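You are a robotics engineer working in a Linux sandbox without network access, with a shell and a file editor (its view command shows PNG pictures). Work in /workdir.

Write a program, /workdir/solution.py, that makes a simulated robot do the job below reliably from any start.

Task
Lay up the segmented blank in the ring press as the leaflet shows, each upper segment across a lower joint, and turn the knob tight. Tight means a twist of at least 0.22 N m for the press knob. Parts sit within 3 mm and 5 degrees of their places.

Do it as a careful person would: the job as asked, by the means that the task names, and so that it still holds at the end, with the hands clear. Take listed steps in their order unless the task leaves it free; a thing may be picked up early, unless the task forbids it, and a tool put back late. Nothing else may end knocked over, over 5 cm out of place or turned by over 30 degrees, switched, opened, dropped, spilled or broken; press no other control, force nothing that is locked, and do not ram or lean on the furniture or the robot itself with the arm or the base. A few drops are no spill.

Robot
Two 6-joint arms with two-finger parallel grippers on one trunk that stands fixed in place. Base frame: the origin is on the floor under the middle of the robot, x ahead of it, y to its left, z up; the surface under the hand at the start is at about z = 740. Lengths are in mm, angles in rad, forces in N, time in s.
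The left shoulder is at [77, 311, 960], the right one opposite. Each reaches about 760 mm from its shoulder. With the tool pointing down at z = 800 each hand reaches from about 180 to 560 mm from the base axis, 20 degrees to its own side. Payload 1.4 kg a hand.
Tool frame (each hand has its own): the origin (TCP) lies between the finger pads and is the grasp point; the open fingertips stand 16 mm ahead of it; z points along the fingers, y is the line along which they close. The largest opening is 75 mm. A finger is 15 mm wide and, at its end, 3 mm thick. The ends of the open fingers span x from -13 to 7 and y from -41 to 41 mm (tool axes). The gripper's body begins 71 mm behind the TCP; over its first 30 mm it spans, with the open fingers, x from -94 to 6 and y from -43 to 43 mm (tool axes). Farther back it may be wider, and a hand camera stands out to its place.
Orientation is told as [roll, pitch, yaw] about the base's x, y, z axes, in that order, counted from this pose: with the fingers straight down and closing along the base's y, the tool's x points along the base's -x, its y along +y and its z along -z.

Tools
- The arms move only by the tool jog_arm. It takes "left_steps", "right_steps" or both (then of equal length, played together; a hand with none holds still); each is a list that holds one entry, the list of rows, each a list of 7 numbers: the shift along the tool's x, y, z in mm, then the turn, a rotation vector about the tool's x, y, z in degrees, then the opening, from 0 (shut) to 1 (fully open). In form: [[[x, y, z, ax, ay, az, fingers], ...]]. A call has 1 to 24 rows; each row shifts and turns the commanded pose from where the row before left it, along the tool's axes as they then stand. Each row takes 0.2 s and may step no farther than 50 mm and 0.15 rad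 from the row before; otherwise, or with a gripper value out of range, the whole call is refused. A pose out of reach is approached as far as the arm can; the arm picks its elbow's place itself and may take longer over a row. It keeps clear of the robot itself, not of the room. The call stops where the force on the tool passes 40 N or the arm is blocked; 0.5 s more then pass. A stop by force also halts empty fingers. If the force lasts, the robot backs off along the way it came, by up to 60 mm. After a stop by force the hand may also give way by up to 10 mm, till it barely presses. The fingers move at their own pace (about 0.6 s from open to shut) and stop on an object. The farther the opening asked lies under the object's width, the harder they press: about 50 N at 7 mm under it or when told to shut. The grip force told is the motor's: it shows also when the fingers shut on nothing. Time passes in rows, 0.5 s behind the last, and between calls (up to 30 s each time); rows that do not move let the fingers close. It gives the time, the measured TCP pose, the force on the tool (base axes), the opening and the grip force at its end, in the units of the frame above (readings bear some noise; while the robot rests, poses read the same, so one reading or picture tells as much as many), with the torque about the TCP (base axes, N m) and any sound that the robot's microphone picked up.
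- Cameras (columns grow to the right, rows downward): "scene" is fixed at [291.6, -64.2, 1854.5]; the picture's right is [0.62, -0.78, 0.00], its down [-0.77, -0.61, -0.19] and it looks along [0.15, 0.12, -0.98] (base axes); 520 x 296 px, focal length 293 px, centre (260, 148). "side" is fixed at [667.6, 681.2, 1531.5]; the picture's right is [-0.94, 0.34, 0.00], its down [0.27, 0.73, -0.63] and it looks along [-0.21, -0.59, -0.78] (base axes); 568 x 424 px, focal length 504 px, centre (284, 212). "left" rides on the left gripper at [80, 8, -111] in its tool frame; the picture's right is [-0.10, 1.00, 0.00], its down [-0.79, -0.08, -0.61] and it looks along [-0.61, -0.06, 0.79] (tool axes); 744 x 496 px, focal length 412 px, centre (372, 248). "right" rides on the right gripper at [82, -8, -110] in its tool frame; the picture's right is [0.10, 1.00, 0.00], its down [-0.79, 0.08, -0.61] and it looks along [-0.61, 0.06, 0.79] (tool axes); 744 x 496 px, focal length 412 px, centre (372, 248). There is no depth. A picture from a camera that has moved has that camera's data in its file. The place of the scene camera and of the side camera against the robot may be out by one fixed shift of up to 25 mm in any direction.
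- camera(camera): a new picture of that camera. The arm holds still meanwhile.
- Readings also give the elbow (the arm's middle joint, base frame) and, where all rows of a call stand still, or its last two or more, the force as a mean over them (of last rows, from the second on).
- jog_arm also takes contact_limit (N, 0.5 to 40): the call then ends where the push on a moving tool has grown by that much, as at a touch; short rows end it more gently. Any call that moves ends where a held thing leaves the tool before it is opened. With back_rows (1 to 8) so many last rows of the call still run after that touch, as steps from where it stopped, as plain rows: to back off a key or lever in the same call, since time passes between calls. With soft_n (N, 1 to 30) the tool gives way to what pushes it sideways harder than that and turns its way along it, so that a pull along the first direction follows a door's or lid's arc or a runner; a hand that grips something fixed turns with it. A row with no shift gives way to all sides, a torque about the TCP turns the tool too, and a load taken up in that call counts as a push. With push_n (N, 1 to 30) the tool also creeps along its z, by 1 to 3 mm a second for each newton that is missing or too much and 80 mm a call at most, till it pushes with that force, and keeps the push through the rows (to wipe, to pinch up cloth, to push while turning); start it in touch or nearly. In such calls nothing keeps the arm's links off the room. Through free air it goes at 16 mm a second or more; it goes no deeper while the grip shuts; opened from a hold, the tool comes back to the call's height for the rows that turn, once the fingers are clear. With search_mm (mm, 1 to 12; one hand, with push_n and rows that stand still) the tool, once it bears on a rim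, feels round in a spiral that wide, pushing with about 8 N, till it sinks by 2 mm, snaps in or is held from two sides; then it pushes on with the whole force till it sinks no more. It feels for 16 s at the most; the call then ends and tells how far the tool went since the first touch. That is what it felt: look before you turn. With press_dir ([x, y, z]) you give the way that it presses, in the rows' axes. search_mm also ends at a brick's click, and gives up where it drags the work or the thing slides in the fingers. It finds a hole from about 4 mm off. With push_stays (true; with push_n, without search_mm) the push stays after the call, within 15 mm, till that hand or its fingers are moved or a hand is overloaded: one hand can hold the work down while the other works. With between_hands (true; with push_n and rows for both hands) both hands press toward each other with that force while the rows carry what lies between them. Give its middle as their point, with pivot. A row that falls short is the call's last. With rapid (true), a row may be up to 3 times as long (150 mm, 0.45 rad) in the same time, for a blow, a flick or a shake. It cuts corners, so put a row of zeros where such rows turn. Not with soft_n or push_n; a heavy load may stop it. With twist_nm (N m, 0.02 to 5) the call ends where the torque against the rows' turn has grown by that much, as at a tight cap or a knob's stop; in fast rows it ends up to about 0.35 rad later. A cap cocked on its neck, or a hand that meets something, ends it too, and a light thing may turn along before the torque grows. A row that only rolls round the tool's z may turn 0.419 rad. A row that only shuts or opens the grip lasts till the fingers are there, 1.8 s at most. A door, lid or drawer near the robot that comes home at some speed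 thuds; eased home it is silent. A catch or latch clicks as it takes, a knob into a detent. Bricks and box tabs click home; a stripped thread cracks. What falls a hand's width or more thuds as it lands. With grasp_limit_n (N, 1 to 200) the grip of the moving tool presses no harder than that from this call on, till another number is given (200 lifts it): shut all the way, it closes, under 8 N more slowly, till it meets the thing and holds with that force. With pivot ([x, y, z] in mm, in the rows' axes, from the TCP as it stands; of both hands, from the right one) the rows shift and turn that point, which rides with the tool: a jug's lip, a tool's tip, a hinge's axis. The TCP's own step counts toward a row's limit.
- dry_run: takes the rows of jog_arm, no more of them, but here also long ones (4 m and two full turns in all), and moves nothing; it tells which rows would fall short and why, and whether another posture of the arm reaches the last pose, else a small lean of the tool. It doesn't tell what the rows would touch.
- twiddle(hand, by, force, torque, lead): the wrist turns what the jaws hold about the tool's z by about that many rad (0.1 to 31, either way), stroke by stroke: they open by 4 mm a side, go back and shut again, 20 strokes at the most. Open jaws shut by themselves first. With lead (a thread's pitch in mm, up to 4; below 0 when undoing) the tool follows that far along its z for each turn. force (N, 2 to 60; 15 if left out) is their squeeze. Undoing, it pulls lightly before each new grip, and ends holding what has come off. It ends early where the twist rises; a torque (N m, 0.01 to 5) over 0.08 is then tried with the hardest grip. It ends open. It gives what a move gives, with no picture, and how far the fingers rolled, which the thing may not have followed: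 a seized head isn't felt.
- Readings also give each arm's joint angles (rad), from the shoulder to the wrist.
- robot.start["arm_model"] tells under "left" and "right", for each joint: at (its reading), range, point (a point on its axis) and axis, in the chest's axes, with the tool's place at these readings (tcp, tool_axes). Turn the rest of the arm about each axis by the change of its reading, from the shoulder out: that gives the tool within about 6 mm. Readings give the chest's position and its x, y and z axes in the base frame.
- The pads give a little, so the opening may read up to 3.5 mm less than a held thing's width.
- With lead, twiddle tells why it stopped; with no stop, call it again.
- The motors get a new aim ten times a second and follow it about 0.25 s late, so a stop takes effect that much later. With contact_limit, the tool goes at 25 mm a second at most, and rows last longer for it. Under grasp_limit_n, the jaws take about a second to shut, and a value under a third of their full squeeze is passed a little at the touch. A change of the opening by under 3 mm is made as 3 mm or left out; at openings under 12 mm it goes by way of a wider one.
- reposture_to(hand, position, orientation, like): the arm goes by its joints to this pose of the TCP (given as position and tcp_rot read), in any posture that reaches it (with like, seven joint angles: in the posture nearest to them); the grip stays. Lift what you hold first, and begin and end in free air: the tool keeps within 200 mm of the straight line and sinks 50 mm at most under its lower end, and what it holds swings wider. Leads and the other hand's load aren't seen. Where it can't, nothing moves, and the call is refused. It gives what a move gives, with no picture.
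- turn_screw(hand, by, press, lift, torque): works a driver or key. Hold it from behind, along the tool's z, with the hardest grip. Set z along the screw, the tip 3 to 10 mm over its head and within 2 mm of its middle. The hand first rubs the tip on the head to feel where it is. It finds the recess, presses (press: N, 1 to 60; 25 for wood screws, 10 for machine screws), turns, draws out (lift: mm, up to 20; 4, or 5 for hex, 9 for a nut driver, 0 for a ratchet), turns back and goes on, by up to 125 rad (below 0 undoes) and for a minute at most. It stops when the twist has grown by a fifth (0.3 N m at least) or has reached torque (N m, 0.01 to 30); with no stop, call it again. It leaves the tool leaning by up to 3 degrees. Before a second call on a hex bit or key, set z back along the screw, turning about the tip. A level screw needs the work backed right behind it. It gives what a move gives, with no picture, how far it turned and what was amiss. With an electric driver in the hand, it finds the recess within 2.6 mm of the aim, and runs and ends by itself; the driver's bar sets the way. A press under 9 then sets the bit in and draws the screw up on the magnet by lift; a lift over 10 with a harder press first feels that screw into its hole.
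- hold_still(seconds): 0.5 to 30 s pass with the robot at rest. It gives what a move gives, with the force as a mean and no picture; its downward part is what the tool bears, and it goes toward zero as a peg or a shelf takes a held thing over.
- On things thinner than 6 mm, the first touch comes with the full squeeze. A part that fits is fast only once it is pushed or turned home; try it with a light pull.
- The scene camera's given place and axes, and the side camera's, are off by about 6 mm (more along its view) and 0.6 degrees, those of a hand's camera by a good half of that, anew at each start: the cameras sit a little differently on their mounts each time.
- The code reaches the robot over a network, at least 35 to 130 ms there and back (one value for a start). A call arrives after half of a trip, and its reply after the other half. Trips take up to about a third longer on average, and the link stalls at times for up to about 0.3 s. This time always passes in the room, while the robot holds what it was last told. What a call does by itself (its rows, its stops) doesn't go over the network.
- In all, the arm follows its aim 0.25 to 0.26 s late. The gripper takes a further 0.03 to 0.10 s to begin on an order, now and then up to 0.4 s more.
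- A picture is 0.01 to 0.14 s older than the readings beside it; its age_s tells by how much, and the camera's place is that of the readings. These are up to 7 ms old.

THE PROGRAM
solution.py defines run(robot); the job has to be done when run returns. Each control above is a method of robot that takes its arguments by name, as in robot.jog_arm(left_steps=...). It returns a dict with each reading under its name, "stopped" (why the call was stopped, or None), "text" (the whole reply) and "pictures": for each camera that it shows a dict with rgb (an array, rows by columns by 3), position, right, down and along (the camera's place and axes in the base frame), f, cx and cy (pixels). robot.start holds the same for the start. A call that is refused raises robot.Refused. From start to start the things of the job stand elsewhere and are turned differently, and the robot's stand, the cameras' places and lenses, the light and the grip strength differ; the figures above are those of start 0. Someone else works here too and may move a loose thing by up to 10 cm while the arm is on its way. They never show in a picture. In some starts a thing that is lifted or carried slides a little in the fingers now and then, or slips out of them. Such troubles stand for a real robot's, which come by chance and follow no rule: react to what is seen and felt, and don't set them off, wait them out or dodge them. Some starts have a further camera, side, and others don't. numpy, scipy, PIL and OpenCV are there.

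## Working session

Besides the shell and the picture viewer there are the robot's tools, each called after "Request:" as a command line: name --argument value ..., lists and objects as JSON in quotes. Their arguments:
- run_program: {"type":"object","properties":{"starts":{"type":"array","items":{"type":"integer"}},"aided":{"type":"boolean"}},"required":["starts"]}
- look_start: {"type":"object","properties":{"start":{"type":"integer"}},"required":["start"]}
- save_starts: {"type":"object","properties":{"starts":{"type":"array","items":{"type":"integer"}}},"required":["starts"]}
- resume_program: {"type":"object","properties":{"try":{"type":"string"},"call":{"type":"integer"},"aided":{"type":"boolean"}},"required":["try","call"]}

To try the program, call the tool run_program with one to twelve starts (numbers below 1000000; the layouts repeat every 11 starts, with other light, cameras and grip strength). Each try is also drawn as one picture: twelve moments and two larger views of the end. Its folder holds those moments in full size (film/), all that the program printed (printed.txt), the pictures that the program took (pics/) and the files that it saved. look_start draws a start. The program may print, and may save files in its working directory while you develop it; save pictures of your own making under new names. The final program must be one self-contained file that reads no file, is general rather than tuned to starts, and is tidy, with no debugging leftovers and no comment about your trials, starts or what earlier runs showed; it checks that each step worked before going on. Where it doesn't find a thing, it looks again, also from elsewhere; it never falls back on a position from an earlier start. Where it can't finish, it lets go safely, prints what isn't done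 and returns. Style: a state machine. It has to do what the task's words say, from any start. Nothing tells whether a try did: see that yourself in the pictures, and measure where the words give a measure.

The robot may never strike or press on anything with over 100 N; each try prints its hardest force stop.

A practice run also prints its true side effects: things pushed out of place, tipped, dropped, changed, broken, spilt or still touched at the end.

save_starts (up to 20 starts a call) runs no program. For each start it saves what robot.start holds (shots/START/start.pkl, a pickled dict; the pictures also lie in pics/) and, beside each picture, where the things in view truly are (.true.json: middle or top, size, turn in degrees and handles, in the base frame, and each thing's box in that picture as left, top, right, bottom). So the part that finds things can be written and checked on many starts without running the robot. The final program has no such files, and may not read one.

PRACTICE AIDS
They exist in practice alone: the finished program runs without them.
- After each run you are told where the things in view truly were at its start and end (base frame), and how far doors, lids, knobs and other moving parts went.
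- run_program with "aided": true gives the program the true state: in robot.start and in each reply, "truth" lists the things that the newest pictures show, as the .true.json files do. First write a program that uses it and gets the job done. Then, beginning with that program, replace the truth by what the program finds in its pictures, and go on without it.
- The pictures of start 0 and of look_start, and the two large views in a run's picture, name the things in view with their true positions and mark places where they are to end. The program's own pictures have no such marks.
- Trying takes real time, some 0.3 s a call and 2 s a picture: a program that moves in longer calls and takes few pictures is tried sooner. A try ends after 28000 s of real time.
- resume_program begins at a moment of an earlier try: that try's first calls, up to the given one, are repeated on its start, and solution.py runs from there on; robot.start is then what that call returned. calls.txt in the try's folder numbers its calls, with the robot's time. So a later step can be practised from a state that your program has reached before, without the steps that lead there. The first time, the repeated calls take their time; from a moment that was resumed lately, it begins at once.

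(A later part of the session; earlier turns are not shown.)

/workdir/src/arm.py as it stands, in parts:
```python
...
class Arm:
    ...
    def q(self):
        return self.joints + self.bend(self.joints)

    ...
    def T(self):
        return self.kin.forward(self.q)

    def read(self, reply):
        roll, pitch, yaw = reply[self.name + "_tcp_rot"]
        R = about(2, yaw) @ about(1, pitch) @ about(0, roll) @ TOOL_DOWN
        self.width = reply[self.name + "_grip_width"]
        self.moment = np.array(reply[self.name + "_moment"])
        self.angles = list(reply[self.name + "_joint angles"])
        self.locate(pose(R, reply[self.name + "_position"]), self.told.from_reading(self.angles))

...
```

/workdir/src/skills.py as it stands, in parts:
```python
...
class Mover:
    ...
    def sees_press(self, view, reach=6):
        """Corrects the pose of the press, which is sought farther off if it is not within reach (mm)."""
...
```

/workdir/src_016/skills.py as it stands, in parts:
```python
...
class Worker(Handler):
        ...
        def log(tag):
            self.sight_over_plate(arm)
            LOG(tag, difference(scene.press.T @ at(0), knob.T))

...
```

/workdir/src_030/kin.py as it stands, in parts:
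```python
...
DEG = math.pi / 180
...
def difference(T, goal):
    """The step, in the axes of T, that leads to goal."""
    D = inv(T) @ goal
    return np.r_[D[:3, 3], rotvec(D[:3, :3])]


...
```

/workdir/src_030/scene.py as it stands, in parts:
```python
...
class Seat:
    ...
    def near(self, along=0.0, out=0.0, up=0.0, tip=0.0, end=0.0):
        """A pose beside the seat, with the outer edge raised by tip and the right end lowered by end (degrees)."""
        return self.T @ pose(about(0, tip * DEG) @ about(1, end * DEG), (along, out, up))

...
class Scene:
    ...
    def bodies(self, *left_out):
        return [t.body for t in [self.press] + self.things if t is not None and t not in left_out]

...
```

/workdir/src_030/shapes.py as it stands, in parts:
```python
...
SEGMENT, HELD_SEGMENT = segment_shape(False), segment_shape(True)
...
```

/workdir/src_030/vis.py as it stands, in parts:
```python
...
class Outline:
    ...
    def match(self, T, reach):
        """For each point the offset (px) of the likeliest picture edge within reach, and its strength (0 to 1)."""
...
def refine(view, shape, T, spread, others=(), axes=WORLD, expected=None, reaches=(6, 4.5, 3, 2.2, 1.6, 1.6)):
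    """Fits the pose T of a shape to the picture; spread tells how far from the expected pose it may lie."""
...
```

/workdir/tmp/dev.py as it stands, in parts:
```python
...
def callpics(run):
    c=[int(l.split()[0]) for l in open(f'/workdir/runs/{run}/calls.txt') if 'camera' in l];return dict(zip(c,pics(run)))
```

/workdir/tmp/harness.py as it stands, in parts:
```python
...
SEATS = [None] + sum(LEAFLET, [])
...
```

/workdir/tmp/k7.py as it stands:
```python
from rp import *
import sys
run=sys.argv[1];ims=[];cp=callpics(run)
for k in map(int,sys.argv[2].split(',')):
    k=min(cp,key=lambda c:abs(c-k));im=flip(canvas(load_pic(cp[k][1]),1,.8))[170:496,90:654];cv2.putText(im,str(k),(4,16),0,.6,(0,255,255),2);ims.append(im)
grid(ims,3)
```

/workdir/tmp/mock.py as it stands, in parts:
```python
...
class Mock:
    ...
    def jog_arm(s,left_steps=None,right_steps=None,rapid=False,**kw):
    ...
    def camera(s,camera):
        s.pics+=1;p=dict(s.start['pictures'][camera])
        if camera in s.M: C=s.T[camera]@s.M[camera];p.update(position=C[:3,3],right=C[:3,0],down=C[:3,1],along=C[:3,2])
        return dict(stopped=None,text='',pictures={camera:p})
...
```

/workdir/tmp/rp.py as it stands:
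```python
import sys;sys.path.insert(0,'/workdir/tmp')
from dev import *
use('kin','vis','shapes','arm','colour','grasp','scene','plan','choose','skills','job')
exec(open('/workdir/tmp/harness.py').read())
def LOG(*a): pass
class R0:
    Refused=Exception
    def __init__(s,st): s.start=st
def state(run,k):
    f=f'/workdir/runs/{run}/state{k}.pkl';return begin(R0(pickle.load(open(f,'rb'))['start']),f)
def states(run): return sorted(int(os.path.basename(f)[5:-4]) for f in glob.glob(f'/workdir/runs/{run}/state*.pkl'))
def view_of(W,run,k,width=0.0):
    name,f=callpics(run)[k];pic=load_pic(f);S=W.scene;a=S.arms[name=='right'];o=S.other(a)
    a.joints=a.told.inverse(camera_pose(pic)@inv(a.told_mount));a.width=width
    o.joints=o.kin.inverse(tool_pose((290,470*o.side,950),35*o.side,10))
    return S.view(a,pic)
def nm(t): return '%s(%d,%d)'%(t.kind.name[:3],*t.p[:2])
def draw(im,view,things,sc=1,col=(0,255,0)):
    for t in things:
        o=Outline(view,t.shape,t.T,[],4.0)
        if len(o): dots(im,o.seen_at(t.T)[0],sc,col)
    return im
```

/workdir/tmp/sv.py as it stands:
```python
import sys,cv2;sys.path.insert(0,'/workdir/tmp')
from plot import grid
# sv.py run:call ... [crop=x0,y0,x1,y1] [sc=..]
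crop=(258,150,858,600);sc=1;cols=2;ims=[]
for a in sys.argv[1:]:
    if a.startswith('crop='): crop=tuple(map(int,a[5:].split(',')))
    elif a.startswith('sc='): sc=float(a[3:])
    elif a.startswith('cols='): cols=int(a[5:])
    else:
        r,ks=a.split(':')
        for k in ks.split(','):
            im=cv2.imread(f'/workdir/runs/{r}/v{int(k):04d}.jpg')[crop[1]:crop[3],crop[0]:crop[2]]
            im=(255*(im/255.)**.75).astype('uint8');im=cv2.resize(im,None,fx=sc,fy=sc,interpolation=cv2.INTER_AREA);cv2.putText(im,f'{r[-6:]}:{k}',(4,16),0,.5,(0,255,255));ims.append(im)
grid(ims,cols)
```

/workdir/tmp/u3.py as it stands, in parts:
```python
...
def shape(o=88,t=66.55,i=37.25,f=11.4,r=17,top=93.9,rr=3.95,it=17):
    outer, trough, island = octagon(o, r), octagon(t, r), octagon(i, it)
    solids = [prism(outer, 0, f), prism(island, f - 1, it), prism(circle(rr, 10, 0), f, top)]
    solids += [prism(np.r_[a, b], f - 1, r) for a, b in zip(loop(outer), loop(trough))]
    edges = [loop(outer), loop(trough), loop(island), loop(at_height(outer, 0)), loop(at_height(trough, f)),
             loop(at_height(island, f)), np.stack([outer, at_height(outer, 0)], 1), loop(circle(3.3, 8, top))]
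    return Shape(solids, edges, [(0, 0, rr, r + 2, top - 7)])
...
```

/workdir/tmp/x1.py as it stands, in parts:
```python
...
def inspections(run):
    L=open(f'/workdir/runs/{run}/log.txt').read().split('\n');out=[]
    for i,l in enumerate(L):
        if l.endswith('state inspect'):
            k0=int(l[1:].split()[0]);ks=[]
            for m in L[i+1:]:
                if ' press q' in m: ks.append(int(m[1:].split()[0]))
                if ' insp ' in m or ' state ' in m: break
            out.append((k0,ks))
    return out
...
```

```bash
cd /workdir && show(){ awk -v a=$2 -v b=$3 '{n=substr($1,2)+0; if(n>=a&&n<=b) print}' runs/021_start$1/log.txt | grep -E "$4" | grep -v "state " | cut -c1-130; }; show 32 569 772 "LAID|landed|draw in|pick|width"; cat > tmp/x3.py <<'E'
from x1 import *
run=sys.argv[1];a,b=int(sys.argv[2]),int(sys.argv[3]);want=[int(x) for x in sys.argv[4].split(',')]
L=open(f'/workdir/runs/{run}/log.txt').read().split('\n');cp=callpics(run);sts=states(run);last=None
for k in sorted(cp):
    if not a<=k<=b or not any(l.startswith(f'[{k} ') and ' press q' in l for l in L): continue
    s=max(x for x in sts if x<k)
    if s!=last: W=state(run,s);last=s
    S=W.scene;v=view_of(W,run,k,36.)
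    if not W.sees_press(v,12): continue
    row=[]
    for t in S.laid:
        if SEATS.index(t.seat) in want:
            place=S.press.T@t.seat.T
            fs=[refine(v,SEGMENT,S.press.T@t.seat.near(0,o),(3,3,.2,.3,.3,4),S.bodies(t),place[:3,:3],reaches=(4,3,2.2,1.6,1.6,1.6)) for o in (.5,2,3.5)]
            x=max(fs,key=lambda x:x.quality);d=difference(place,x.T);row.append('%d(%4.1f,%4.1f,%4.1f)q%d s%d'%(SEATS.index(t.seat),d[0],d[1],d[5]/DEG,x.quality*100,x.seen*100))
    print(k,*row,[l.split('] ')[1].split()[0] for l in L if l.startswith(f'[{k} ')][-1])
E
cd tmp; python3 x3.py 021_start32 569 772 9,11
```

```text
[575 952s] pick pad [ 531. -270.  760.] right 16 15
[580 962s] width 27.10
[595 982s] landed [-0.1  0.5  1.  -0.2 -0.6 -0.4]
[596 984s] draw in [-0.1, -8.1, 0.3, 0.1, 0.2, 0.2]
[600 988s] draw in [-0.5, -1.7, 0.3, 0.5, 0.3, 0.3]
[602 989s] draw in [-0.3, -1.1, 0.2, 0.5, 0.2, -0.1]
[603 990s] width 28.10
[605 992s] LAID pad 15 [-1.1  1.2  0.1  0.  -0.1 -1.4] True
[606 994s] pick pad [ 532. -190.  760.] right 19 16
[613 1009s] width 26.90
[633 1031s] landed [-0.3 -0.8  0.2 -0.8  0.1  0.3]
[634 1033s] draw in [0.3, -9.1, 0.5, 0.3, -0.1, -0.2]
[636 1034s] draw in [-0.4, 0.4, -0.2, 0.8, -0.0, -0.8]
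[637 1036s] width 27.80
[639 1037s] LAID pad 16 [ 1.9 -0.4 -0.  -0.1 -0.   0. ] True
[640 1040s] pick pad [ 599. -108.  758.] right 28 None
[648 1056s] width 49.00
[657 1069s] pick pad [ 537. -105.  758.] right 6 14
[663 1080s] width 26.90
[681 1103s] landed [-3.2  1.3  0.8 -1.1  0.8  0.4]
[689 1110s] landed [-1.8  1.9 -0.2  0.3  0.2  0.2]
[700 1121s] landed [-0.4  1.4  0.3  0.5  1.   0.3]
[701 1122s] draw in [-0.3, -10.2, 0.3, -0.1, -0.2, -0.3]
[705 1126s] draw in [0.1, 1.3, -0.8, 0.6, -0.2, 0.2]
[709 1129s] draw in [0.0, -3.2, -0.3, 0.3, -0.1, 0.2]
[711 1130s] draw in [0.2, -0.2, -0.3, 0.5, -0.1, -0.1]
[712 1132s] width 27.70
[714 1133s] LAID pad 14 [ 1.2  0.8  0.  -0.  -0.   0.1] True
[715 1135s] pick pad [673. -68. 760.] right 39 None
[721 1147s] width 49.10
[730 1161s] pick pad [367. -23. 753.] left 5 13
[738 1181s] width 26.90
[765 1212s] landed [ 0.9 -1.1  0.7  0.5 -1.4  0.5]
[766 1214s] draw in [-0.4, -6.1, 0.5, -0.2, 0.3, -0.5]
[768 1215s] draw in [0.1, -0.9, 0.7, 0.3, 0.6, 0.1]
[769 1217s] width 27.90
[771 1218s] LAID pad 13 [0.7 1.  0.1 0.  0.  1.6] True
572 11( 0.2, 1.4,-0.1)q79 s85 9(-0.5, 0.7,-1.5)q46 s31 laid
575 11( 0.0, 1.8,-0.2)q91 s95 9(-0.4, 0.4, 0.5)q84 s52 pick
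586 11( 0.4, 1.8,-0.0)q95 s68 9(-0.6, 0.2, 0.4)q86 s58 press
588 11( 0.4, 1.8,-0.0)q95 s89 9(-0.7, 0.1, 0.4)q82 s59 hold
592 11( 0.4, 1.9, 0.0)q95 s91 9(-0.7,-0.0, 0.4)q80 s60 hold
595 11( 0.4, 1.8,-0.0)q95 s94 9(-0.7, 0.0, 0.4)q80 s62 landed
600 11( 0.4, 1.9,-0.0)q95 s95 9(-0.7, 0.0, 0.4)q80 s61 draw
602 11( 0.4, 1.8,-0.0)q95 s95 9(-0.7, 0.0, 0.5)q82 s60 draw
605 11( 0.4, 1.8,-0.1)q95 s95 9(-0.7, 0.0, 0.5)q81 s60 LAID
618 11( 0.1, 1.7,-2.1)q55 s36 9( 0.2, 0.3, 0.1)q57 s93 press
620 11( 0.4, 1.5,-0.8)q57 s34 9(-0.9, 0.9, 0.5)q35 s51 hold
624 11( 0.9, 2.0, 0.9)q77 s23 9(-1.5, 1.6, 1.9)q52 s39 hold
629 11( 1.2, 2.0, 1.2)q81 s24 9(-2.4, 1.6, 0.6)q40 s46 hold
631 11( 1.8, 1.6,-0.2)q62 s31 9(-2.0, 1.5, 1.4)q41 s47 hold
633 11( 1.5, 2.2, 0.0)q83 s24 9(-2.5, 1.4,-1.4)q70 s41 landed
636 11( 0.8, 2.0,-0.6)q86 s27 9(-3.2, 2.7,-0.2)q71 s47 draw
639 11( 0.0, 0.5, 0.0)q0 s0 9(-2.9, 2.5, 0.2)q64 s47 LAID
669 11( 0.2, 1.5,-0.2)q95 s72 9(-1.6, 0.3,-1.1)q84 s57 press
672 11( 0.3, 1.4,-0.2)q93 s85 9(-1.5, 0.6,-1.3)q85 s59 hold
675 11( 0.3, 1.5,-0.3)q94 s84 9(-1.5, 0.2,-1.4)q86 s59 hold
677 11( 0.4, 1.4,-0.2)q94 s77 9(-1.4, 0.2,-1.4)q84 s60 hold
681 11(-0.0, 1.8,-0.0)q94 s85 9(-1.4,-0.1,-1.6)q83 s60 landed
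683 11(-0.4, 2.7, 0.4)q74 s87 9(-1.5, 0.4,-1.3)q80 s60 hold
686 11(-0.2, 2.5, 0.5)q80 s75 9(-1.5, 0.3,-1.2)q87 s60 hold
689 11(-0.6, 3.0, 0.5)q72 s83 9(-1.4, 0.1,-1.5)q84 s61 landed
691 11(-0.3, 2.5, 0.4)q79 s79 9(-1.5, 0.3,-1.3)q85 s61 hold
695 11(-0.1, 2.4, 0.5)q82 s75 9(-1.5, 0.5,-1.3)q85 s61 hold
700 11(-0.5, 3.1, 0.5)q72 s82 9(-1.4, 0.0,-1.6)q83 s60 landed
705 11(-1.2, 2.8, 0.6)q92 s79 9(-1.4, 0.1,-1.4)q86 s63 draw
709 11(-0.7, 2.9, 0.1)q75 s81 9(-1.5, 0.2,-1.4)q80 s61 draw
711 11(-0.7, 2.8, 0.1)q80 s80 9(-1.5, 0.1,-1.4)q81 s62 draw
714 11(-0.6, 2.7, 0.1)q79 s80 9(-1.5, 0.1,-1.4)q85 s62 LAID
744 11(-1.7, 2.6, 0.9)q91 s57 9(-0.4, 0.9, 2.4)q36 s68 press
746 11(-1.7, 3.6, 0.8)q76 s35 9(-1.7, 0.4,-1.5)q31 s49 hold
750 11(-0.7, 3.1, 0.1)q70 s29 9( 2.5, 4.1,-0.3)q30 s46 hold
754 11(-0.5, 0.1,-0.5)q82 s36 9(-0.3, 3.7,-0.5)q26 s55 hold
756 11(-0.6, 0.2,-0.2)q83 s38 9( 2.6, 3.5,-1.0)q34 s54 hold
758 11(-0.9, 3.1, 0.2)q69 s32 9( 1.4, 4.1,-0.3)q33 s52 hold
762 11(-0.6, 0.2,-0.1)q84 s37 9( 1.6, 3.7,-1.0)q31 s53 hold
765 11(-0.1, 0.2, 0.2)q85 s36 9( 0.9, 3.8,-0.9)q53 s54 landed
768 11( 0.4, 0.6, 0.1)q87 s38 9( 0.3, 3.7, 0.0)q66 s58 draw
771 11(-1.2, 2.6, 0.5)q86 s36 9( 0.9, 3.8,-0.9)q67 s57 LAID
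```

```bash
cd /workdir && show(){ awk -v a=$2 -v b=$3 '{n=substr($1,2)+0; if(n>=a&&n<=b) print}' runs/021_start$1/log.txt | grep -E "$4" | grep -v "state " | cut -c1-130; }; show 32 738 765 "hold|held"; echo; show 32 669 700 "hold|landed"; awk '$1>=744 && $1<=752' runs/021_start32/calls.txt | cut -c1-150; awk '$1>=677 && $1<=690 {print $1,$3,"steps",$11,$12,$13,$14,$15,$16,"gone",$17,$18,$19,$20,$21,$22,"xyz",$23,$24,$25}' runs/021_start32/taps.txt; python3 tmp/sv.py 021_start32:744,746,750,754 crop=258,250,858,700
```

```text
[740 1183s] held q0.93 s0.72 d[-0.2  0.2 -0.3  0.7  0.1 -0.4]
[744 1193s] held q0.92 s0.71 d[ 0.1  0.  -0.   0.  -0.1  0.1]
[746 1196s] held q0.89 s0.52 d[ 0.1 -0.  -0.1 -0.1 -0.  -0.1]
[746 1196s] hold [-0.2  2.6 10.4 -2.2 -3.1 -1.8] [6.7, -2.2, -2.3, 1.1, 1.3, 1.0]
[750 1201s] held q0.91 s0.50 d[ 0.  -0.  -0.  -0.1 -0.  -0. ]
[750 1201s] hold [ 3.3  1.6  7.1  0.5 -2.9  0.1] [-0.7, -1.0, -0.7, -0.3, 1.4, -0.0]
[754 1204s] held q0.89 s0.51 d[-0.   0.   0.   0.1 -0.  -0. ]
[754 1204s] hold [ 4.  -1.2  7.   0.7 -2.3  0. ] [-2.1, 0.9, -0.7, -0.3, 1.0, -0.0]
[756 1206s] held q0.87 s0.49 d[ 0.1 -0.  -0.1 -0.  -0.   0.1]
[756 1206s] hold [ 2.4 -1.8  6.5  0.4 -1.9  0.1] [0.2, 1.2, -0.5, -0.2, 0.7, -0.0]
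[758 1207s] held q0.90 s0.50 d[-0.2 -0.   0.1 -0.1  0.1 -0. ]
[758 1207s] hold [ 1.4  0.9  6.7  0.3 -2.4 -0.1] [2.0, -0.6, -0.5, -0.2, 1.1, 0.1]
[762 1210s] held q0.90 s0.51 d[-0.  0.  0.  0. -0. -0.]
[762 1210s] hold [ 2.6 -1.2  6.7  0.5 -2.   0.4] [0.0, 0.9, -0.6, -0.2, 0.8, -0.2]
[765 1212s] held q0.87 s0.48 d[ 0.2 -0.  -0.2 -0.  -0.   0. ]

[672 1094s] hold [-0.2  3.2  7.3 -0.2  0.1  0.1] [3.5, -2.8, -0.9, -0.1, -0.6, -0.0]
[675 1098s] hold [ 0.7 -1.1  5.5 -1.1  0.1 -0.9] [1.2, 0.0, 0.0, 0.4, -0.4, 0.5]
[677 1100s] hold [ 1.5 -0.9  5.6 -1.3 -0.   0.2] [0.0, -0.1, -0.0, 0.5, -0.4, -0.1]
[681 1103s] landed [-3.2  1.3  0.8 -1.1  0.8  0.4]
[683 1105s] hold [-5.7  2.5  2.3 -0.6  1.5  0.4] [9.8, -2.0, 1.6, 0.3, -1.1, -0.2]
[686 1108s] hold [ 1.3  0.5  7.2 -0.1 -0.3  0.2] [1.1, -0.9, -0.8, -0.1, -0.3, -0.1]
[689 1110s] landed [-1.8  1.9 -0.2  0.3  0.2  0.2]
[691 1112s] hold [-2.5  2.3  5.9  0.7  1.1  0.2] [6.3, -1.9, -0.2, -0.5, -1.1, -0.1]
[695 1116s] hold [2.1 0.3 7.2 0.1 0.1 0.3] [-0.4, -0.8, -0.8, -0.2, -0.5, -0.2]
[700 1121s] landed [-0.4  1.4  0.3  0.5  1.   0.3]
744 1192.7 s camera
745 1195.9 s jog_arm
746 1196.0 s camera
747 1198.3 s jog_arm
748 1199.9 s jog_arm
749 1200.9 s jog_arm
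750 1201.0 s camera
751 1202.2 s jog_arm
752 1203.2 s jog_arm
678.000 0.000 steps 0.000 0.585 0.000 0.000 0.000 0.000 gone -0.009 0.121 -0.072 -0.094 -0.097 -0.104 xyz 0.676 0.017 -0.626
679.000 0.000 steps 0.000 0.639 0.000 0.000 0.000 0.000 gone -0.056 0.062 0.678 -0.013 0.031 -0.028 xyz -2.434 -2.798 -4.163
680.000 0.000 steps 0.000 0.286 0.000 0.000 0.000 0.000 gone -0.082 -0.041 0.123 0.026 -0.026 -0.030 xyz 0.112 -1.059 -0.321
685.000 1.000 steps 0.000 0.000 0.000 0.250 -0.150 0.134 gone 0.019 -0.021 0.016 0.404 -0.085 0.064 xyz -1.262 -1.141 -0.389
687.000 0.000 steps 0.000 0.585 0.000 0.000 0.000 0.000 gone -0.006 0.609 -0.123 0.101 -0.016 -0.044 xyz -0.875 -0.945 -4.963
688.000 0.000 steps 0.000 0.390 0.000 0.000 0.000 0.000 gone 0.083 0.310 -0.120 0.129 -0.014 -0.024 xyz -1.015 0.064 -2.309
```

View /workdir/tmp/m.png

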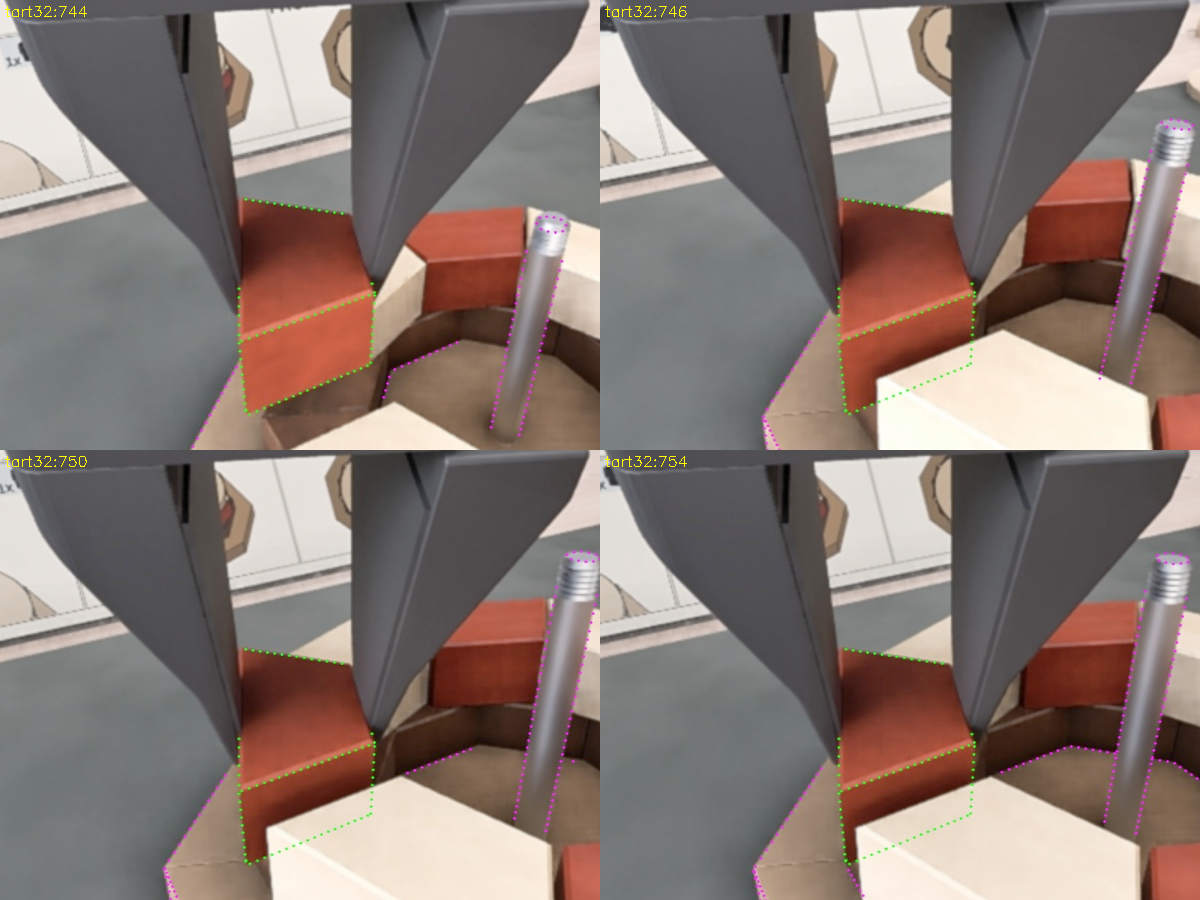

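```bash
cd /workdir && python3 - <<'E'
import re
for s in (23,24,25,26,28,29,30,31,32):
    L=open(f'runs/021_start{s}/log.txt').read().split('\n');land=dr=None;seen={};out=[]
    for l in L:
        t=l.split('] ',1)[-1]
        num=lambda x:[float(v) for v in re.findall(r'-?\d+\.\d*',x)]
        if t.startswith('landed'): land=num(t);dr=None
        if t.startswith('draw in'): dr=num(t)
        m=re.match(r'LAID map (\d+) (.*)',t)
        if m and int(m[1]) not in seen: seen[int(m[1])]=(land,dr,num(m[2]))
        m=re.match(r'insp (\d+) (.*)',t)
        if m and isinstance(seen.get(int(m[1])),tuple):
            la,d,LA=seen[int(m[1])];seen[int(m[1])]=0;v=num(m[2])
            out.append('%s landed(%4.1f,%4.1f) draw %5s LAID(%4.1f,%4.1f) insp(%4.1f,%4.1f)(%4.1f,%4.1f)'%(m[1].rjust(2),la[0],la[1]+.6,'-' if d is None else '%.1f'%(.6-d[1]*.5),LA[0],LA[1],v[2],v[3],v[10],v[11]))
    for o in out: print(s,o)
E
```

```text
23 10 landed(-0.5, 1.6) draw   0.7 LAID(-0.8, 0.8) insp(-0.5, 1.1)(-0.5, 0.9)
23 11 landed( 0.3, 1.8) draw   1.1 LAID( 0.3, 1.9) insp( 0.0, 1.8)(-0.2, 1.8)
23  9 landed(-0.4, 0.4) draw     - LAID(-0.5, 0.4) insp(-0.3, 0.2)(-0.1, 0.1)
23 12 landed( 0.0,-0.4) draw   0.1 LAID( 0.5,-0.1) insp( 0.3,-0.5)( 0.4,-0.2)
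24 11 landed( 0.2, 0.9) draw     - LAID( 0.4, 0.8) insp( 0.3, 1.0)( 0.1, 1.4)
24 10 landed(-0.1, 0.8) draw     - LAID(-0.9, 1.3) insp( 0.2, 0.7)(-0.5, 0.2)
24  9 landed( 0.3,-1.1) draw   0.6 LAID( 1.8, 0.6) insp( 0.5, 0.5)( 0.8, 0.1)
24 12 landed(-0.1, 0.6) draw     - LAID( 0.9, 0.7) insp(-0.1, 0.3)( 0.5, 0.5)
25 11 landed(-0.5, 0.3) draw     - LAID(-1.4, 0.6) insp(-0.4, 0.5)(-0.4, 1.0)
25 12 landed(-0.7, 0.7) draw     - LAID(-0.2, 0.8) insp(-1.1, 0.5)(-0.5, 0.6)
25  9 landed( 0.3, 1.1) draw     - LAID( 0.4, 1.0) insp( 0.3, 1.2)( 0.4, 1.2)
25 10 landed( 0.1,-0.2) draw     - LAID(-0.4,-0.2) insp( 0.6,-0.6)( 0.1,-0.7)
26 12 landed( 0.1, 0.4) draw     - LAID( 0.3, 0.3) insp(-0.0, 0.3)( 0.3, 0.4)
26 10 landed( 0.1, 0.5) draw     - LAID(-0.0, 0.6) insp( 0.3, 0.6)(-0.1, 0.3)
26 11 landed(-0.1,-0.6) draw   0.3 LAID(-0.1,-0.5) insp(-0.1,-0.4)(-0.3,-0.0)
26  9 landed(-0.7, 0.6) draw     - LAID(-1.2, 0.5) insp(-0.6, 0.3)(-0.3,-0.1)
28 12 landed(-0.9, 0.1) draw     - LAID(-0.5,-0.1) insp(-0.8,-0.2)(-0.7, 0.2)
28 10 landed( 0.1, 0.7) draw     - LAID( 0.2, 0.7) insp( 0.3, 0.8)( 0.0, 0.5)
28 11 landed( 0.7, 1.2) draw     - LAID(-0.6, 1.1) insp( 0.3, 1.2)(-0.1, 1.4)
28  9 landed(-0.4, 0.2) draw     - LAID(-0.7, 0.2) insp(-0.3,-0.0)( 0.0,-0.1)
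29 11 landed( 0.2, 0.1) draw     - LAID( 0.6, 0.1) insp( 0.1, 0.3)( 0.4, 0.4)
29 10 landed( 0.1, 0.2) draw     - LAID( 0.0, 0.3) insp( 0.3, 0.1)( 0.3, 0.4)
29 12 landed( 0.6, 0.8) draw     - LAID( 0.9, 0.9) insp( 0.8, 0.9)( 0.6, 0.6)
29  9 landed(-0.4,-0.5) draw   0.1 LAID(-0.2, 0.3) insp( 0.3, 0.1)( 0.1, 0.2)
30  9 landed( 0.2, 0.1) draw     - LAID(-0.3, 0.3) insp( 0.6,-0.1)( 0.3,-0.0)
30 10 landed( 0.1, 1.0) draw     - LAID(-0.4, 0.9) insp( 0.2, 0.5)( 0.3, 0.7)
30 11 landed( 0.0, 0.3) draw     - LAID(-0.5,-0.1) insp( 0.0, 0.7)( 0.1, 0.6)
30 12 landed( 0.1, 0.4) draw     - LAID(-0.4, 0.5) insp( 0.2, 0.5)( 0.1, 0.2)
31 10 landed(-0.5, 0.7) draw     - LAID(-0.9, 0.5) insp(-0.1, 0.2)(-0.6,-0.1)
31 11 landed( 0.1, 0.9) draw     - LAID(-0.2, 0.7) insp(-0.0, 1.3)(-0.3, 1.6)
31  9 landed( 0.7, 0.0) draw     - LAID( 2.5,-0.2) insp( 1.0,-0.5)( 1.4,-0.6)
31 12 landed( 0.8, 0.3) draw     - LAID( 0.8, 0.3) insp( 0.4, 0.1)( 0.7, 0.3)
32 11 landed( 0.2, 1.3) draw     - LAID( 0.3, 1.3) insp( 0.2, 1.4)( 0.1, 1.7)
32  9 landed(-0.6, 0.6) draw     - LAID( 0.6, 0.5) insp(-0.7, 0.4)(-0.4, 0.2)
32 12 landed( 0.2,-0.5) draw   0.1 LAID(-0.3,-0.5) insp( 0.1,-0.4)( 0.5,-0.3)
32 10 landed( 0.2, 0.9) draw     - LAID( 0.1, 1.0) insp(-0.1, 1.2)(-0.6, 1.0)
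```

```bash
cd /workdir && show(){ awk -v a=$2 -v b=$3 '{n=substr($1,2)+0; if(n>=a&&n<=b) print}' runs/021_start$1/log.txt | grep -E "$4" | grep -v "state " | cut -c1-130; }; show 31 190 200 "pick|refit|grasp|width"; show 31 243 254 "pick|refit|grasp|width"; show 31 372 384 "pick|refit|grasp|width"; echo; cat runs/021_start*/log.txt | grep " refit q" | python3 -c "
import sys,re,numpy as np
R=np.array([[float(x) for x in re.findall(r'-?\d+\.\d*',l.split('refit')[1])] for l in sys.stdin]);print(len(R))
for lo,hi in ((0,.4),(.4,.5),(.5,.6),(.6,.7),(.7,.8),(.8,1)):
    m=(R[:,0]>=lo)&(R[:,0]<hi);print(lo,hi,m.sum(),'|dz| pct',np.percentile(abs(R[m,4]),[50,75,90,100]).round(1))"
```

```text
[190 355s] refit q0.88 s0.74 d[0.1 0.1 0.  0.1 0.1 0.6]
[195 367s] pick wal [390. 380. 758.] left 11 4
[198 375s] refit q0.63 s1.00 d[ 2.1  2.4  8.8  6.8 -1.5  2.6]
[199 378s] at grasp [ 0.4  0.3 -1.6 -0.4  0.   0.1]
[200 379s] width 0.00
[248 460s] pick wal [ 301. -254.  750.] right 16 7
[252 467s] refit q0.92 s1.00 d[ 2.4 -3.3 -0.6 -2.2  0.1 -0.1]
[253 470s] at grasp [-0.4 -1.8  0.3  0.6 -0.   0.2]
[254 472s] width 21.10
[377 664s] pick map [530. 372. 767.] left 14 11
[381 674s] refit q0.53 s0.91 d[ 1.  -1.9  1.6 -1.8 -2.8 -1.6]
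[383 678s] at grasp [-0.1 -0.5 -0.3 -1.2 -0.9  0.5]
[384 679s] width 0.00

488
0 0.4 20 |dz| pct [ 3.8  7.3 10.5 16.8]
0.4 0.5 9 |dz| pct [ 7.3  8.2  9.6 11.4]
0.5 0.6 14 |dz| pct [ 2.   3.8  4.5 10.5]
0.6 0.7 27 |dz| pct [2.1 2.6 3.7 8.8]
0.7 0.8 109 |dz| pct [1.1 1.9 3.2 6.3]
0.8 1 309 |dz| pct [0.9 1.7 2.6 9.3]
```

```bash
cd /workdir && python3 tmp/sv.py 021_start31:198,252,381 crop=358,330,758,660 cols=3 sc=1.2 && cp tmp/m.png tmp/m1.png; show(){ awk -v a=$2 -v b=$3 '{n=substr($1,2)+0; if(n>=a&&n<=b) print}' runs/021_start$1/log.txt | grep -E "$4" | grep -v "state " | cut -c1-130; }; show 31 200 248 "pick|refit|width|STAGED"; show 31 254 275 "pick|refit|width|STAGED";  show 31 360 400 "pick|refit|width|STAGED|held"; python3 tmp/k7.py 021_start31 258,388 ; python3 -c "
import cv2,numpy as np
a=cv2.imread('/workdir/tmp/m1.png');b=cv2.imread('/workdir/tmp/m.png');w=max(a.shape[1],b.shape[1])
p=lambda i:np.pad(i,((0,0),(0,w-i.shape[1]),(0,0)));cv2.imwrite('/workdir/tmp/m.png',np.vstack([p(a),p(b)]))"
```

```text
[200 379s] width 0.00
[207 392s] pick wal [345.  48. 751.] left 6 4
[212 405s] refit q0.88 s1.00 d[-0.1 -0.3 -0.2 -0.2 -0.2 -0. ]
[215 410s] width 26.90
[229 430s] pick wal [ 503. -136.  760.] right 17 8
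[233 439s] refit q0.77 s1.00 d[-4.5 -1.1 -0.7 -0.5  0.5 -0.3]
[235 443s] width 26.90
[248 460s] pick wal [ 301. -254.  750.] right 16 7
[254 472s] width 21.10
[263 487s] pick wal [ 301. -251.  754.] right 34 None
[266 495s] refit q0.73 s1.00 d[-6.9  6.8  3.1 -1.1  0.3 -2.2]
[268 496s] refit q0.75 s1.00 d[ 0.5 -0.1 -0.1  0.1  0.1 -2.9]
[270 500s] width 20.50
[360 638s] held q0.81 s0.78 d[-0.1  0.1 -0.   0.   0.1 -0.1]
[362 641s] held q0.80 s0.57 d[-0.  -0.  -0.  -0.1  0.   0.1]
[365 644s] held q0.78 s0.50 d[-0.1  0.1 -0.   0.2  0.1 -0.2]
[367 645s] held q0.79 s0.48 d[ 0.1  0.   0.   0.1 -0.  -0.1]
[377 664s] pick map [530. 372. 767.] left 14 11
[381 674s] refit q0.53 s0.91 d[ 1.  -1.9  1.6 -1.8 -2.8 -1.6]
[384 679s] width 0.00
[396 706s] pick map [605. 400. 759.] left 6 10
[399 712s] refit q0.92 s1.00 d[ 0.7 -0.1 -0.8  0.2 -0.  -0. ]
```

View /workdir/tmp/m.png

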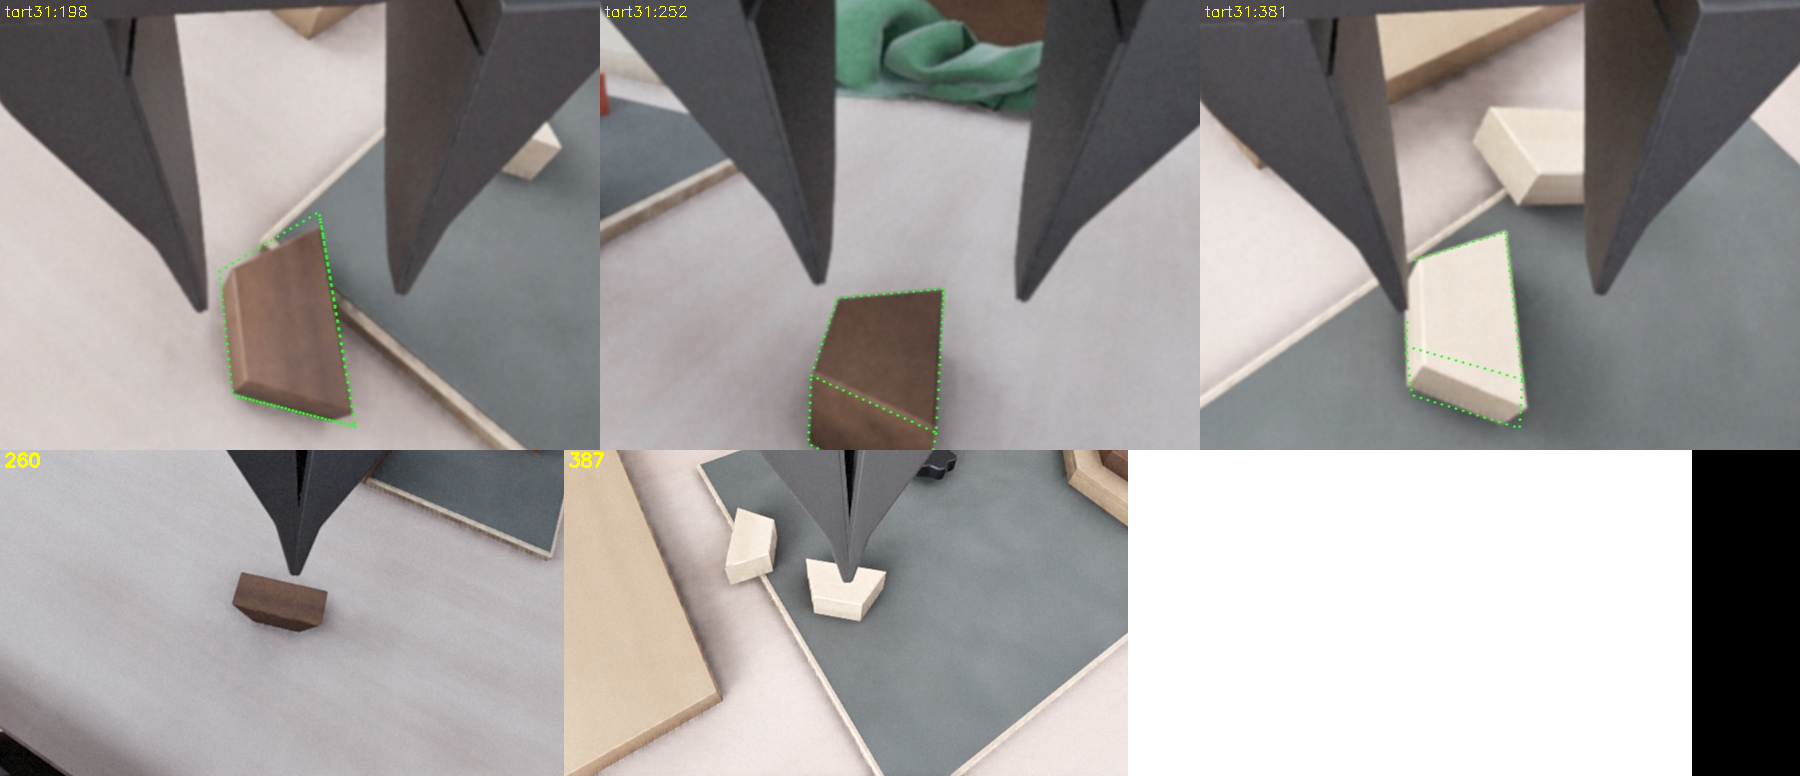

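```bash
cd /workdir && awk '$1>=251 && $1<=255' runs/021_start31/calls.txt | cut -c1-100; cat > solution.py <<'E'
def run(robot):
    def z(o, n=3, y=0, **k):
        r = robot.jog_arm(right_steps=[[[0, y, 0, 0, 0, 0, o]] + [[0, 0, 0, 0, 0, 0, o]] * (n - 1)], **k)
        return r
    def show(tag, r): print(tag, 't%.1f' % r['time'], 'w', r['right_grip_width'], 'f', r['right_finger_force'], r['right_position'], r['stopped'])
    show('start', robot.start)
    robot.camera(camera='right')
    show('shut', z(0.0))
    robot.camera(camera='right')
E
```

```text
251 467.4 s reposture_to
252 467.5 s camera
253 470.4 s jog_arm
254 471.6 s jog_arm
255 472.8 s jog_arm
```

Request:
resume_program --try "021_start31" --call 253

```text
start 31: the program ran to its end; ended at 472 s after 3 calls; force stops 0; side effects: blank segment6 is still touched; picture: runs/031_start31/film.png
truly, at the start (base frame, mm): ring press middle [570.0, 0.0, 796.0], turned -90.0 degrees; walnut segment middle [424.0, 23.0, 760.0], turned 30.0 degrees; walnut segment middle [424.0, 101.0, 760.0], turned 113.0 degrees; walnut segment middle [391.0, 375.0, 755.0], turned -131.0 degrees; walnut segment middle [416.0, 270.0, 760.0], turned -69.0 degrees; walnut segment middle [358.0, -58.0, 751.0], turned 113.0 degrees; walnut segment middle [500.0, -140.0, 760.0], turned 123.0 degrees; walnut segment middle [298.0, -251.0, 751.0], turned 106.0 degrees; walnut segment middle [437.0, -253.0, 760.0], turned 170.0 degrees; maple segment middle [667.0, 165.0, 760.0], turned 177.0 degrees; maple segment middle [714.0, 70.0, 760.0], turned 79.0 degrees; maple segment middle [604.0, 395.0, 760.0], turned -32.0 degrees; maple segment middle [530.0, 370.0, 760.0], turned -129.0 degrees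; padauk segment middle [693.0, -179.0, 760.0], turned 40.0 degrees; padauk segment middle [608.0, -126.0, 760.0], turned 18.0 degrees; padauk segment middle [525.0, -240.0, 760.0], turned -90.0 degrees
truly, at the end (base frame, mm): ring press middle [497.0, 41.0, 796.0], turned -90.0 degrees; walnut segment middle [459.0, 78.0, 772.0], turned 45.0 degrees; walnut segment middle [533.0, 78.0, 772.0], turned -45.0 degrees; walnut segment middle [396.0, 366.0, 755.0], turned -110.0 degrees; walnut segment middle [549.0, 42.0, 772.0], turned -89.0 degrees; walnut segment middle [497.0, 94.0, 772.0], turned 0.0 degrees; walnut segment middle [534.0, 5.0, 772.0], turned -134.0 degrees; walnut segment middle [295.0, -251.0, 754.0], turned 105.0 degrees; walnut segment middle [437.0, -253.0, 760.0], turned 170.0 degrees; maple segment middle [667.0, 165.0, 760.0], turned 177.0 degrees; maple segment middle [679.0, 75.0, 760.0], turned 69.0 degrees; maple segment middle [604.0, 395.0, 760.0], turned -32.0 degrees; maple segment middle [530.0, 370.0, 760.0], turned -129.0 degrees; padauk segment middle [601.0, -211.0, 760.0], turned 0.0 degrees; padauk segment middle [608.0, -126.0, 760.0], turned 18.0 degrees; padauk segment middle [525.0, -240.0, 760.0], turned -90.0 degrees
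start t470.4 w 42.9 f 0.0 [294.7, -251.3, 763.8] None
shut t472.0 w 21.1 f 56.1 [294.9, -251.1, 763.8] None
```

```bash
cd /workdir; cat > solution.py <<'E'
def run(robot):
    def z(o, n=3, y=0, **k):
        return robot.jog_arm(right_steps=[[[0, y, 0, 0, 0, 0, o]] + [[0, 0, 0, 0, 0, 0, o]] * (n - 1)], **k)
    robot.camera(camera='right')
    side = 1
    for limit, n in ((20, 7), (7, 4), (200, 8)):
        out = []
        for i in range(n):
            t = z(44 / 75, 1)['time']
            r = z(0.0, grasp_limit_n=limit)
            out.append('%.1f/%.0fN/%.1fs' % (r['right_grip_width'], r['right_finger_force'], r['time'] - t))
            if r['right_grip_width'] < 25:
                robot.camera(camera='right'); print(limit, *out); return
            z(44 / 75, grasp_limit_n=200)
            p = z(44 / 75, y=side * 14)['right_position']; q = z(44 / 75, y=-side * 14 * 0)['right_position']; side = -side
            out.append('(%.0f,%.0f)' % (q[0] - r['right_position'][0], q[1] - r['right_position'][1]))
        print(limit, *out)
E
python3 tmp/k7.py 031_start31 254,256 2>&1 | tail -1; ls runs/031_start31/pics; cat runs/031_start31/calls.txt | tail -3
```

```text
294_right.json
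294_right.png
296_right.json
296_right.png
254 470.5 s camera
255 472.0 s jog_arm
256 472.1 s camera
```

Request:
resume_program --try "021_start31" --call 253

```text
start 31: the program ran to its end; ended at 474 s after 4 calls; force stops 0; side effects: blank segment6 is still touched; picture: runs/032_start31/film.png
truly, at the start (base frame, mm): ring press middle [570.0, 0.0, 796.0], turned -90.0 degrees; walnut segment middle [424.0, 23.0, 760.0], turned 30.0 degrees; walnut segment middle [424.0, 101.0, 760.0], turned 113.0 degrees; walnut segment middle [391.0, 375.0, 755.0], turned -131.0 degrees; walnut segment middle [416.0, 270.0, 760.0], turned -69.0 degrees; walnut segment middle [358.0, -58.0, 751.0], turned 113.0 degrees; walnut segment middle [500.0, -140.0, 760.0], turned 123.0 degrees; walnut segment middle [298.0, -251.0, 751.0], turned 106.0 degrees; walnut segment middle [437.0, -253.0, 760.0], turned 170.0 degrees; maple segment middle [667.0, 165.0, 760.0], turned 177.0 degrees; maple segment middle [714.0, 70.0, 760.0], turned 79.0 degrees; maple segment middle [604.0, 395.0, 760.0], turned -32.0 degrees; maple segment middle [530.0, 370.0, 760.0], turned -129.0 degrees; padauk segment middle [693.0, -179.0, 760.0], turned 40.0 degrees; padauk segment middle [608.0, -126.0, 760.0], turned 18.0 degrees; padauk segment middle [525.0, -240.0, 760.0], turned -90.0 degrees
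truly, at the end (base frame, mm): ring press middle [497.0, 41.0, 796.0], turned -90.0 degrees; walnut segment middle [459.0, 78.0, 772.0], turned 45.0 degrees; walnut segment middle [533.0, 78.0, 772.0], turned -45.0 degrees; walnut segment middle [396.0, 366.0, 755.0], turned -110.0 degrees; walnut segment middle [549.0, 42.0, 772.0], turned -89.0 degrees; walnut segment middle [497.0, 94.0, 772.0], turned 0.0 degrees; walnut segment middle [534.0, 5.0, 772.0], turned -134.0 degrees; walnut segment middle [295.0, -252.0, 754.0], turned 106.0 degrees; walnut segment middle [437.0, -253.0, 760.0], turned 170.0 degrees; maple segment middle [667.0, 165.0, 760.0], turned 177.0 degrees; maple segment middle [679.0, 75.0, 760.0], turned 69.0 degrees; maple segment middle [604.0, 395.0, 760.0], turned -32.0 degrees; maple segment middle [530.0, 370.0, 760.0], turned -129.0 degrees; padauk segment middle [601.0, -211.0, 760.0], turned 0.0 degrees; padauk segment middle [608.0, -126.0, 760.0], turned 18.0 degrees; padauk segment middle [525.0, -240.0, 760.0], turned -90.0 degrees
20 21.4/17N/2.6s
```

```bash
cd /workdir && python3 -c "
import cv2,numpy as np,glob
ims=[cv2.imread(f)[::-1,::-1][170:420,230:520] for f in sorted(glob.glob('runs/031_start31/pics/*.png'))+sorted(glob.glob('runs/032_start31/pics/*.png'))[1:]]
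cv2.imwrite('tmp/m.png',np.hstack([cv2.resize((255*(i/255.)**.6).astype('uint8'),None,fx=2,fy=2) for i in ims]))"
```

```text
(no output)
```

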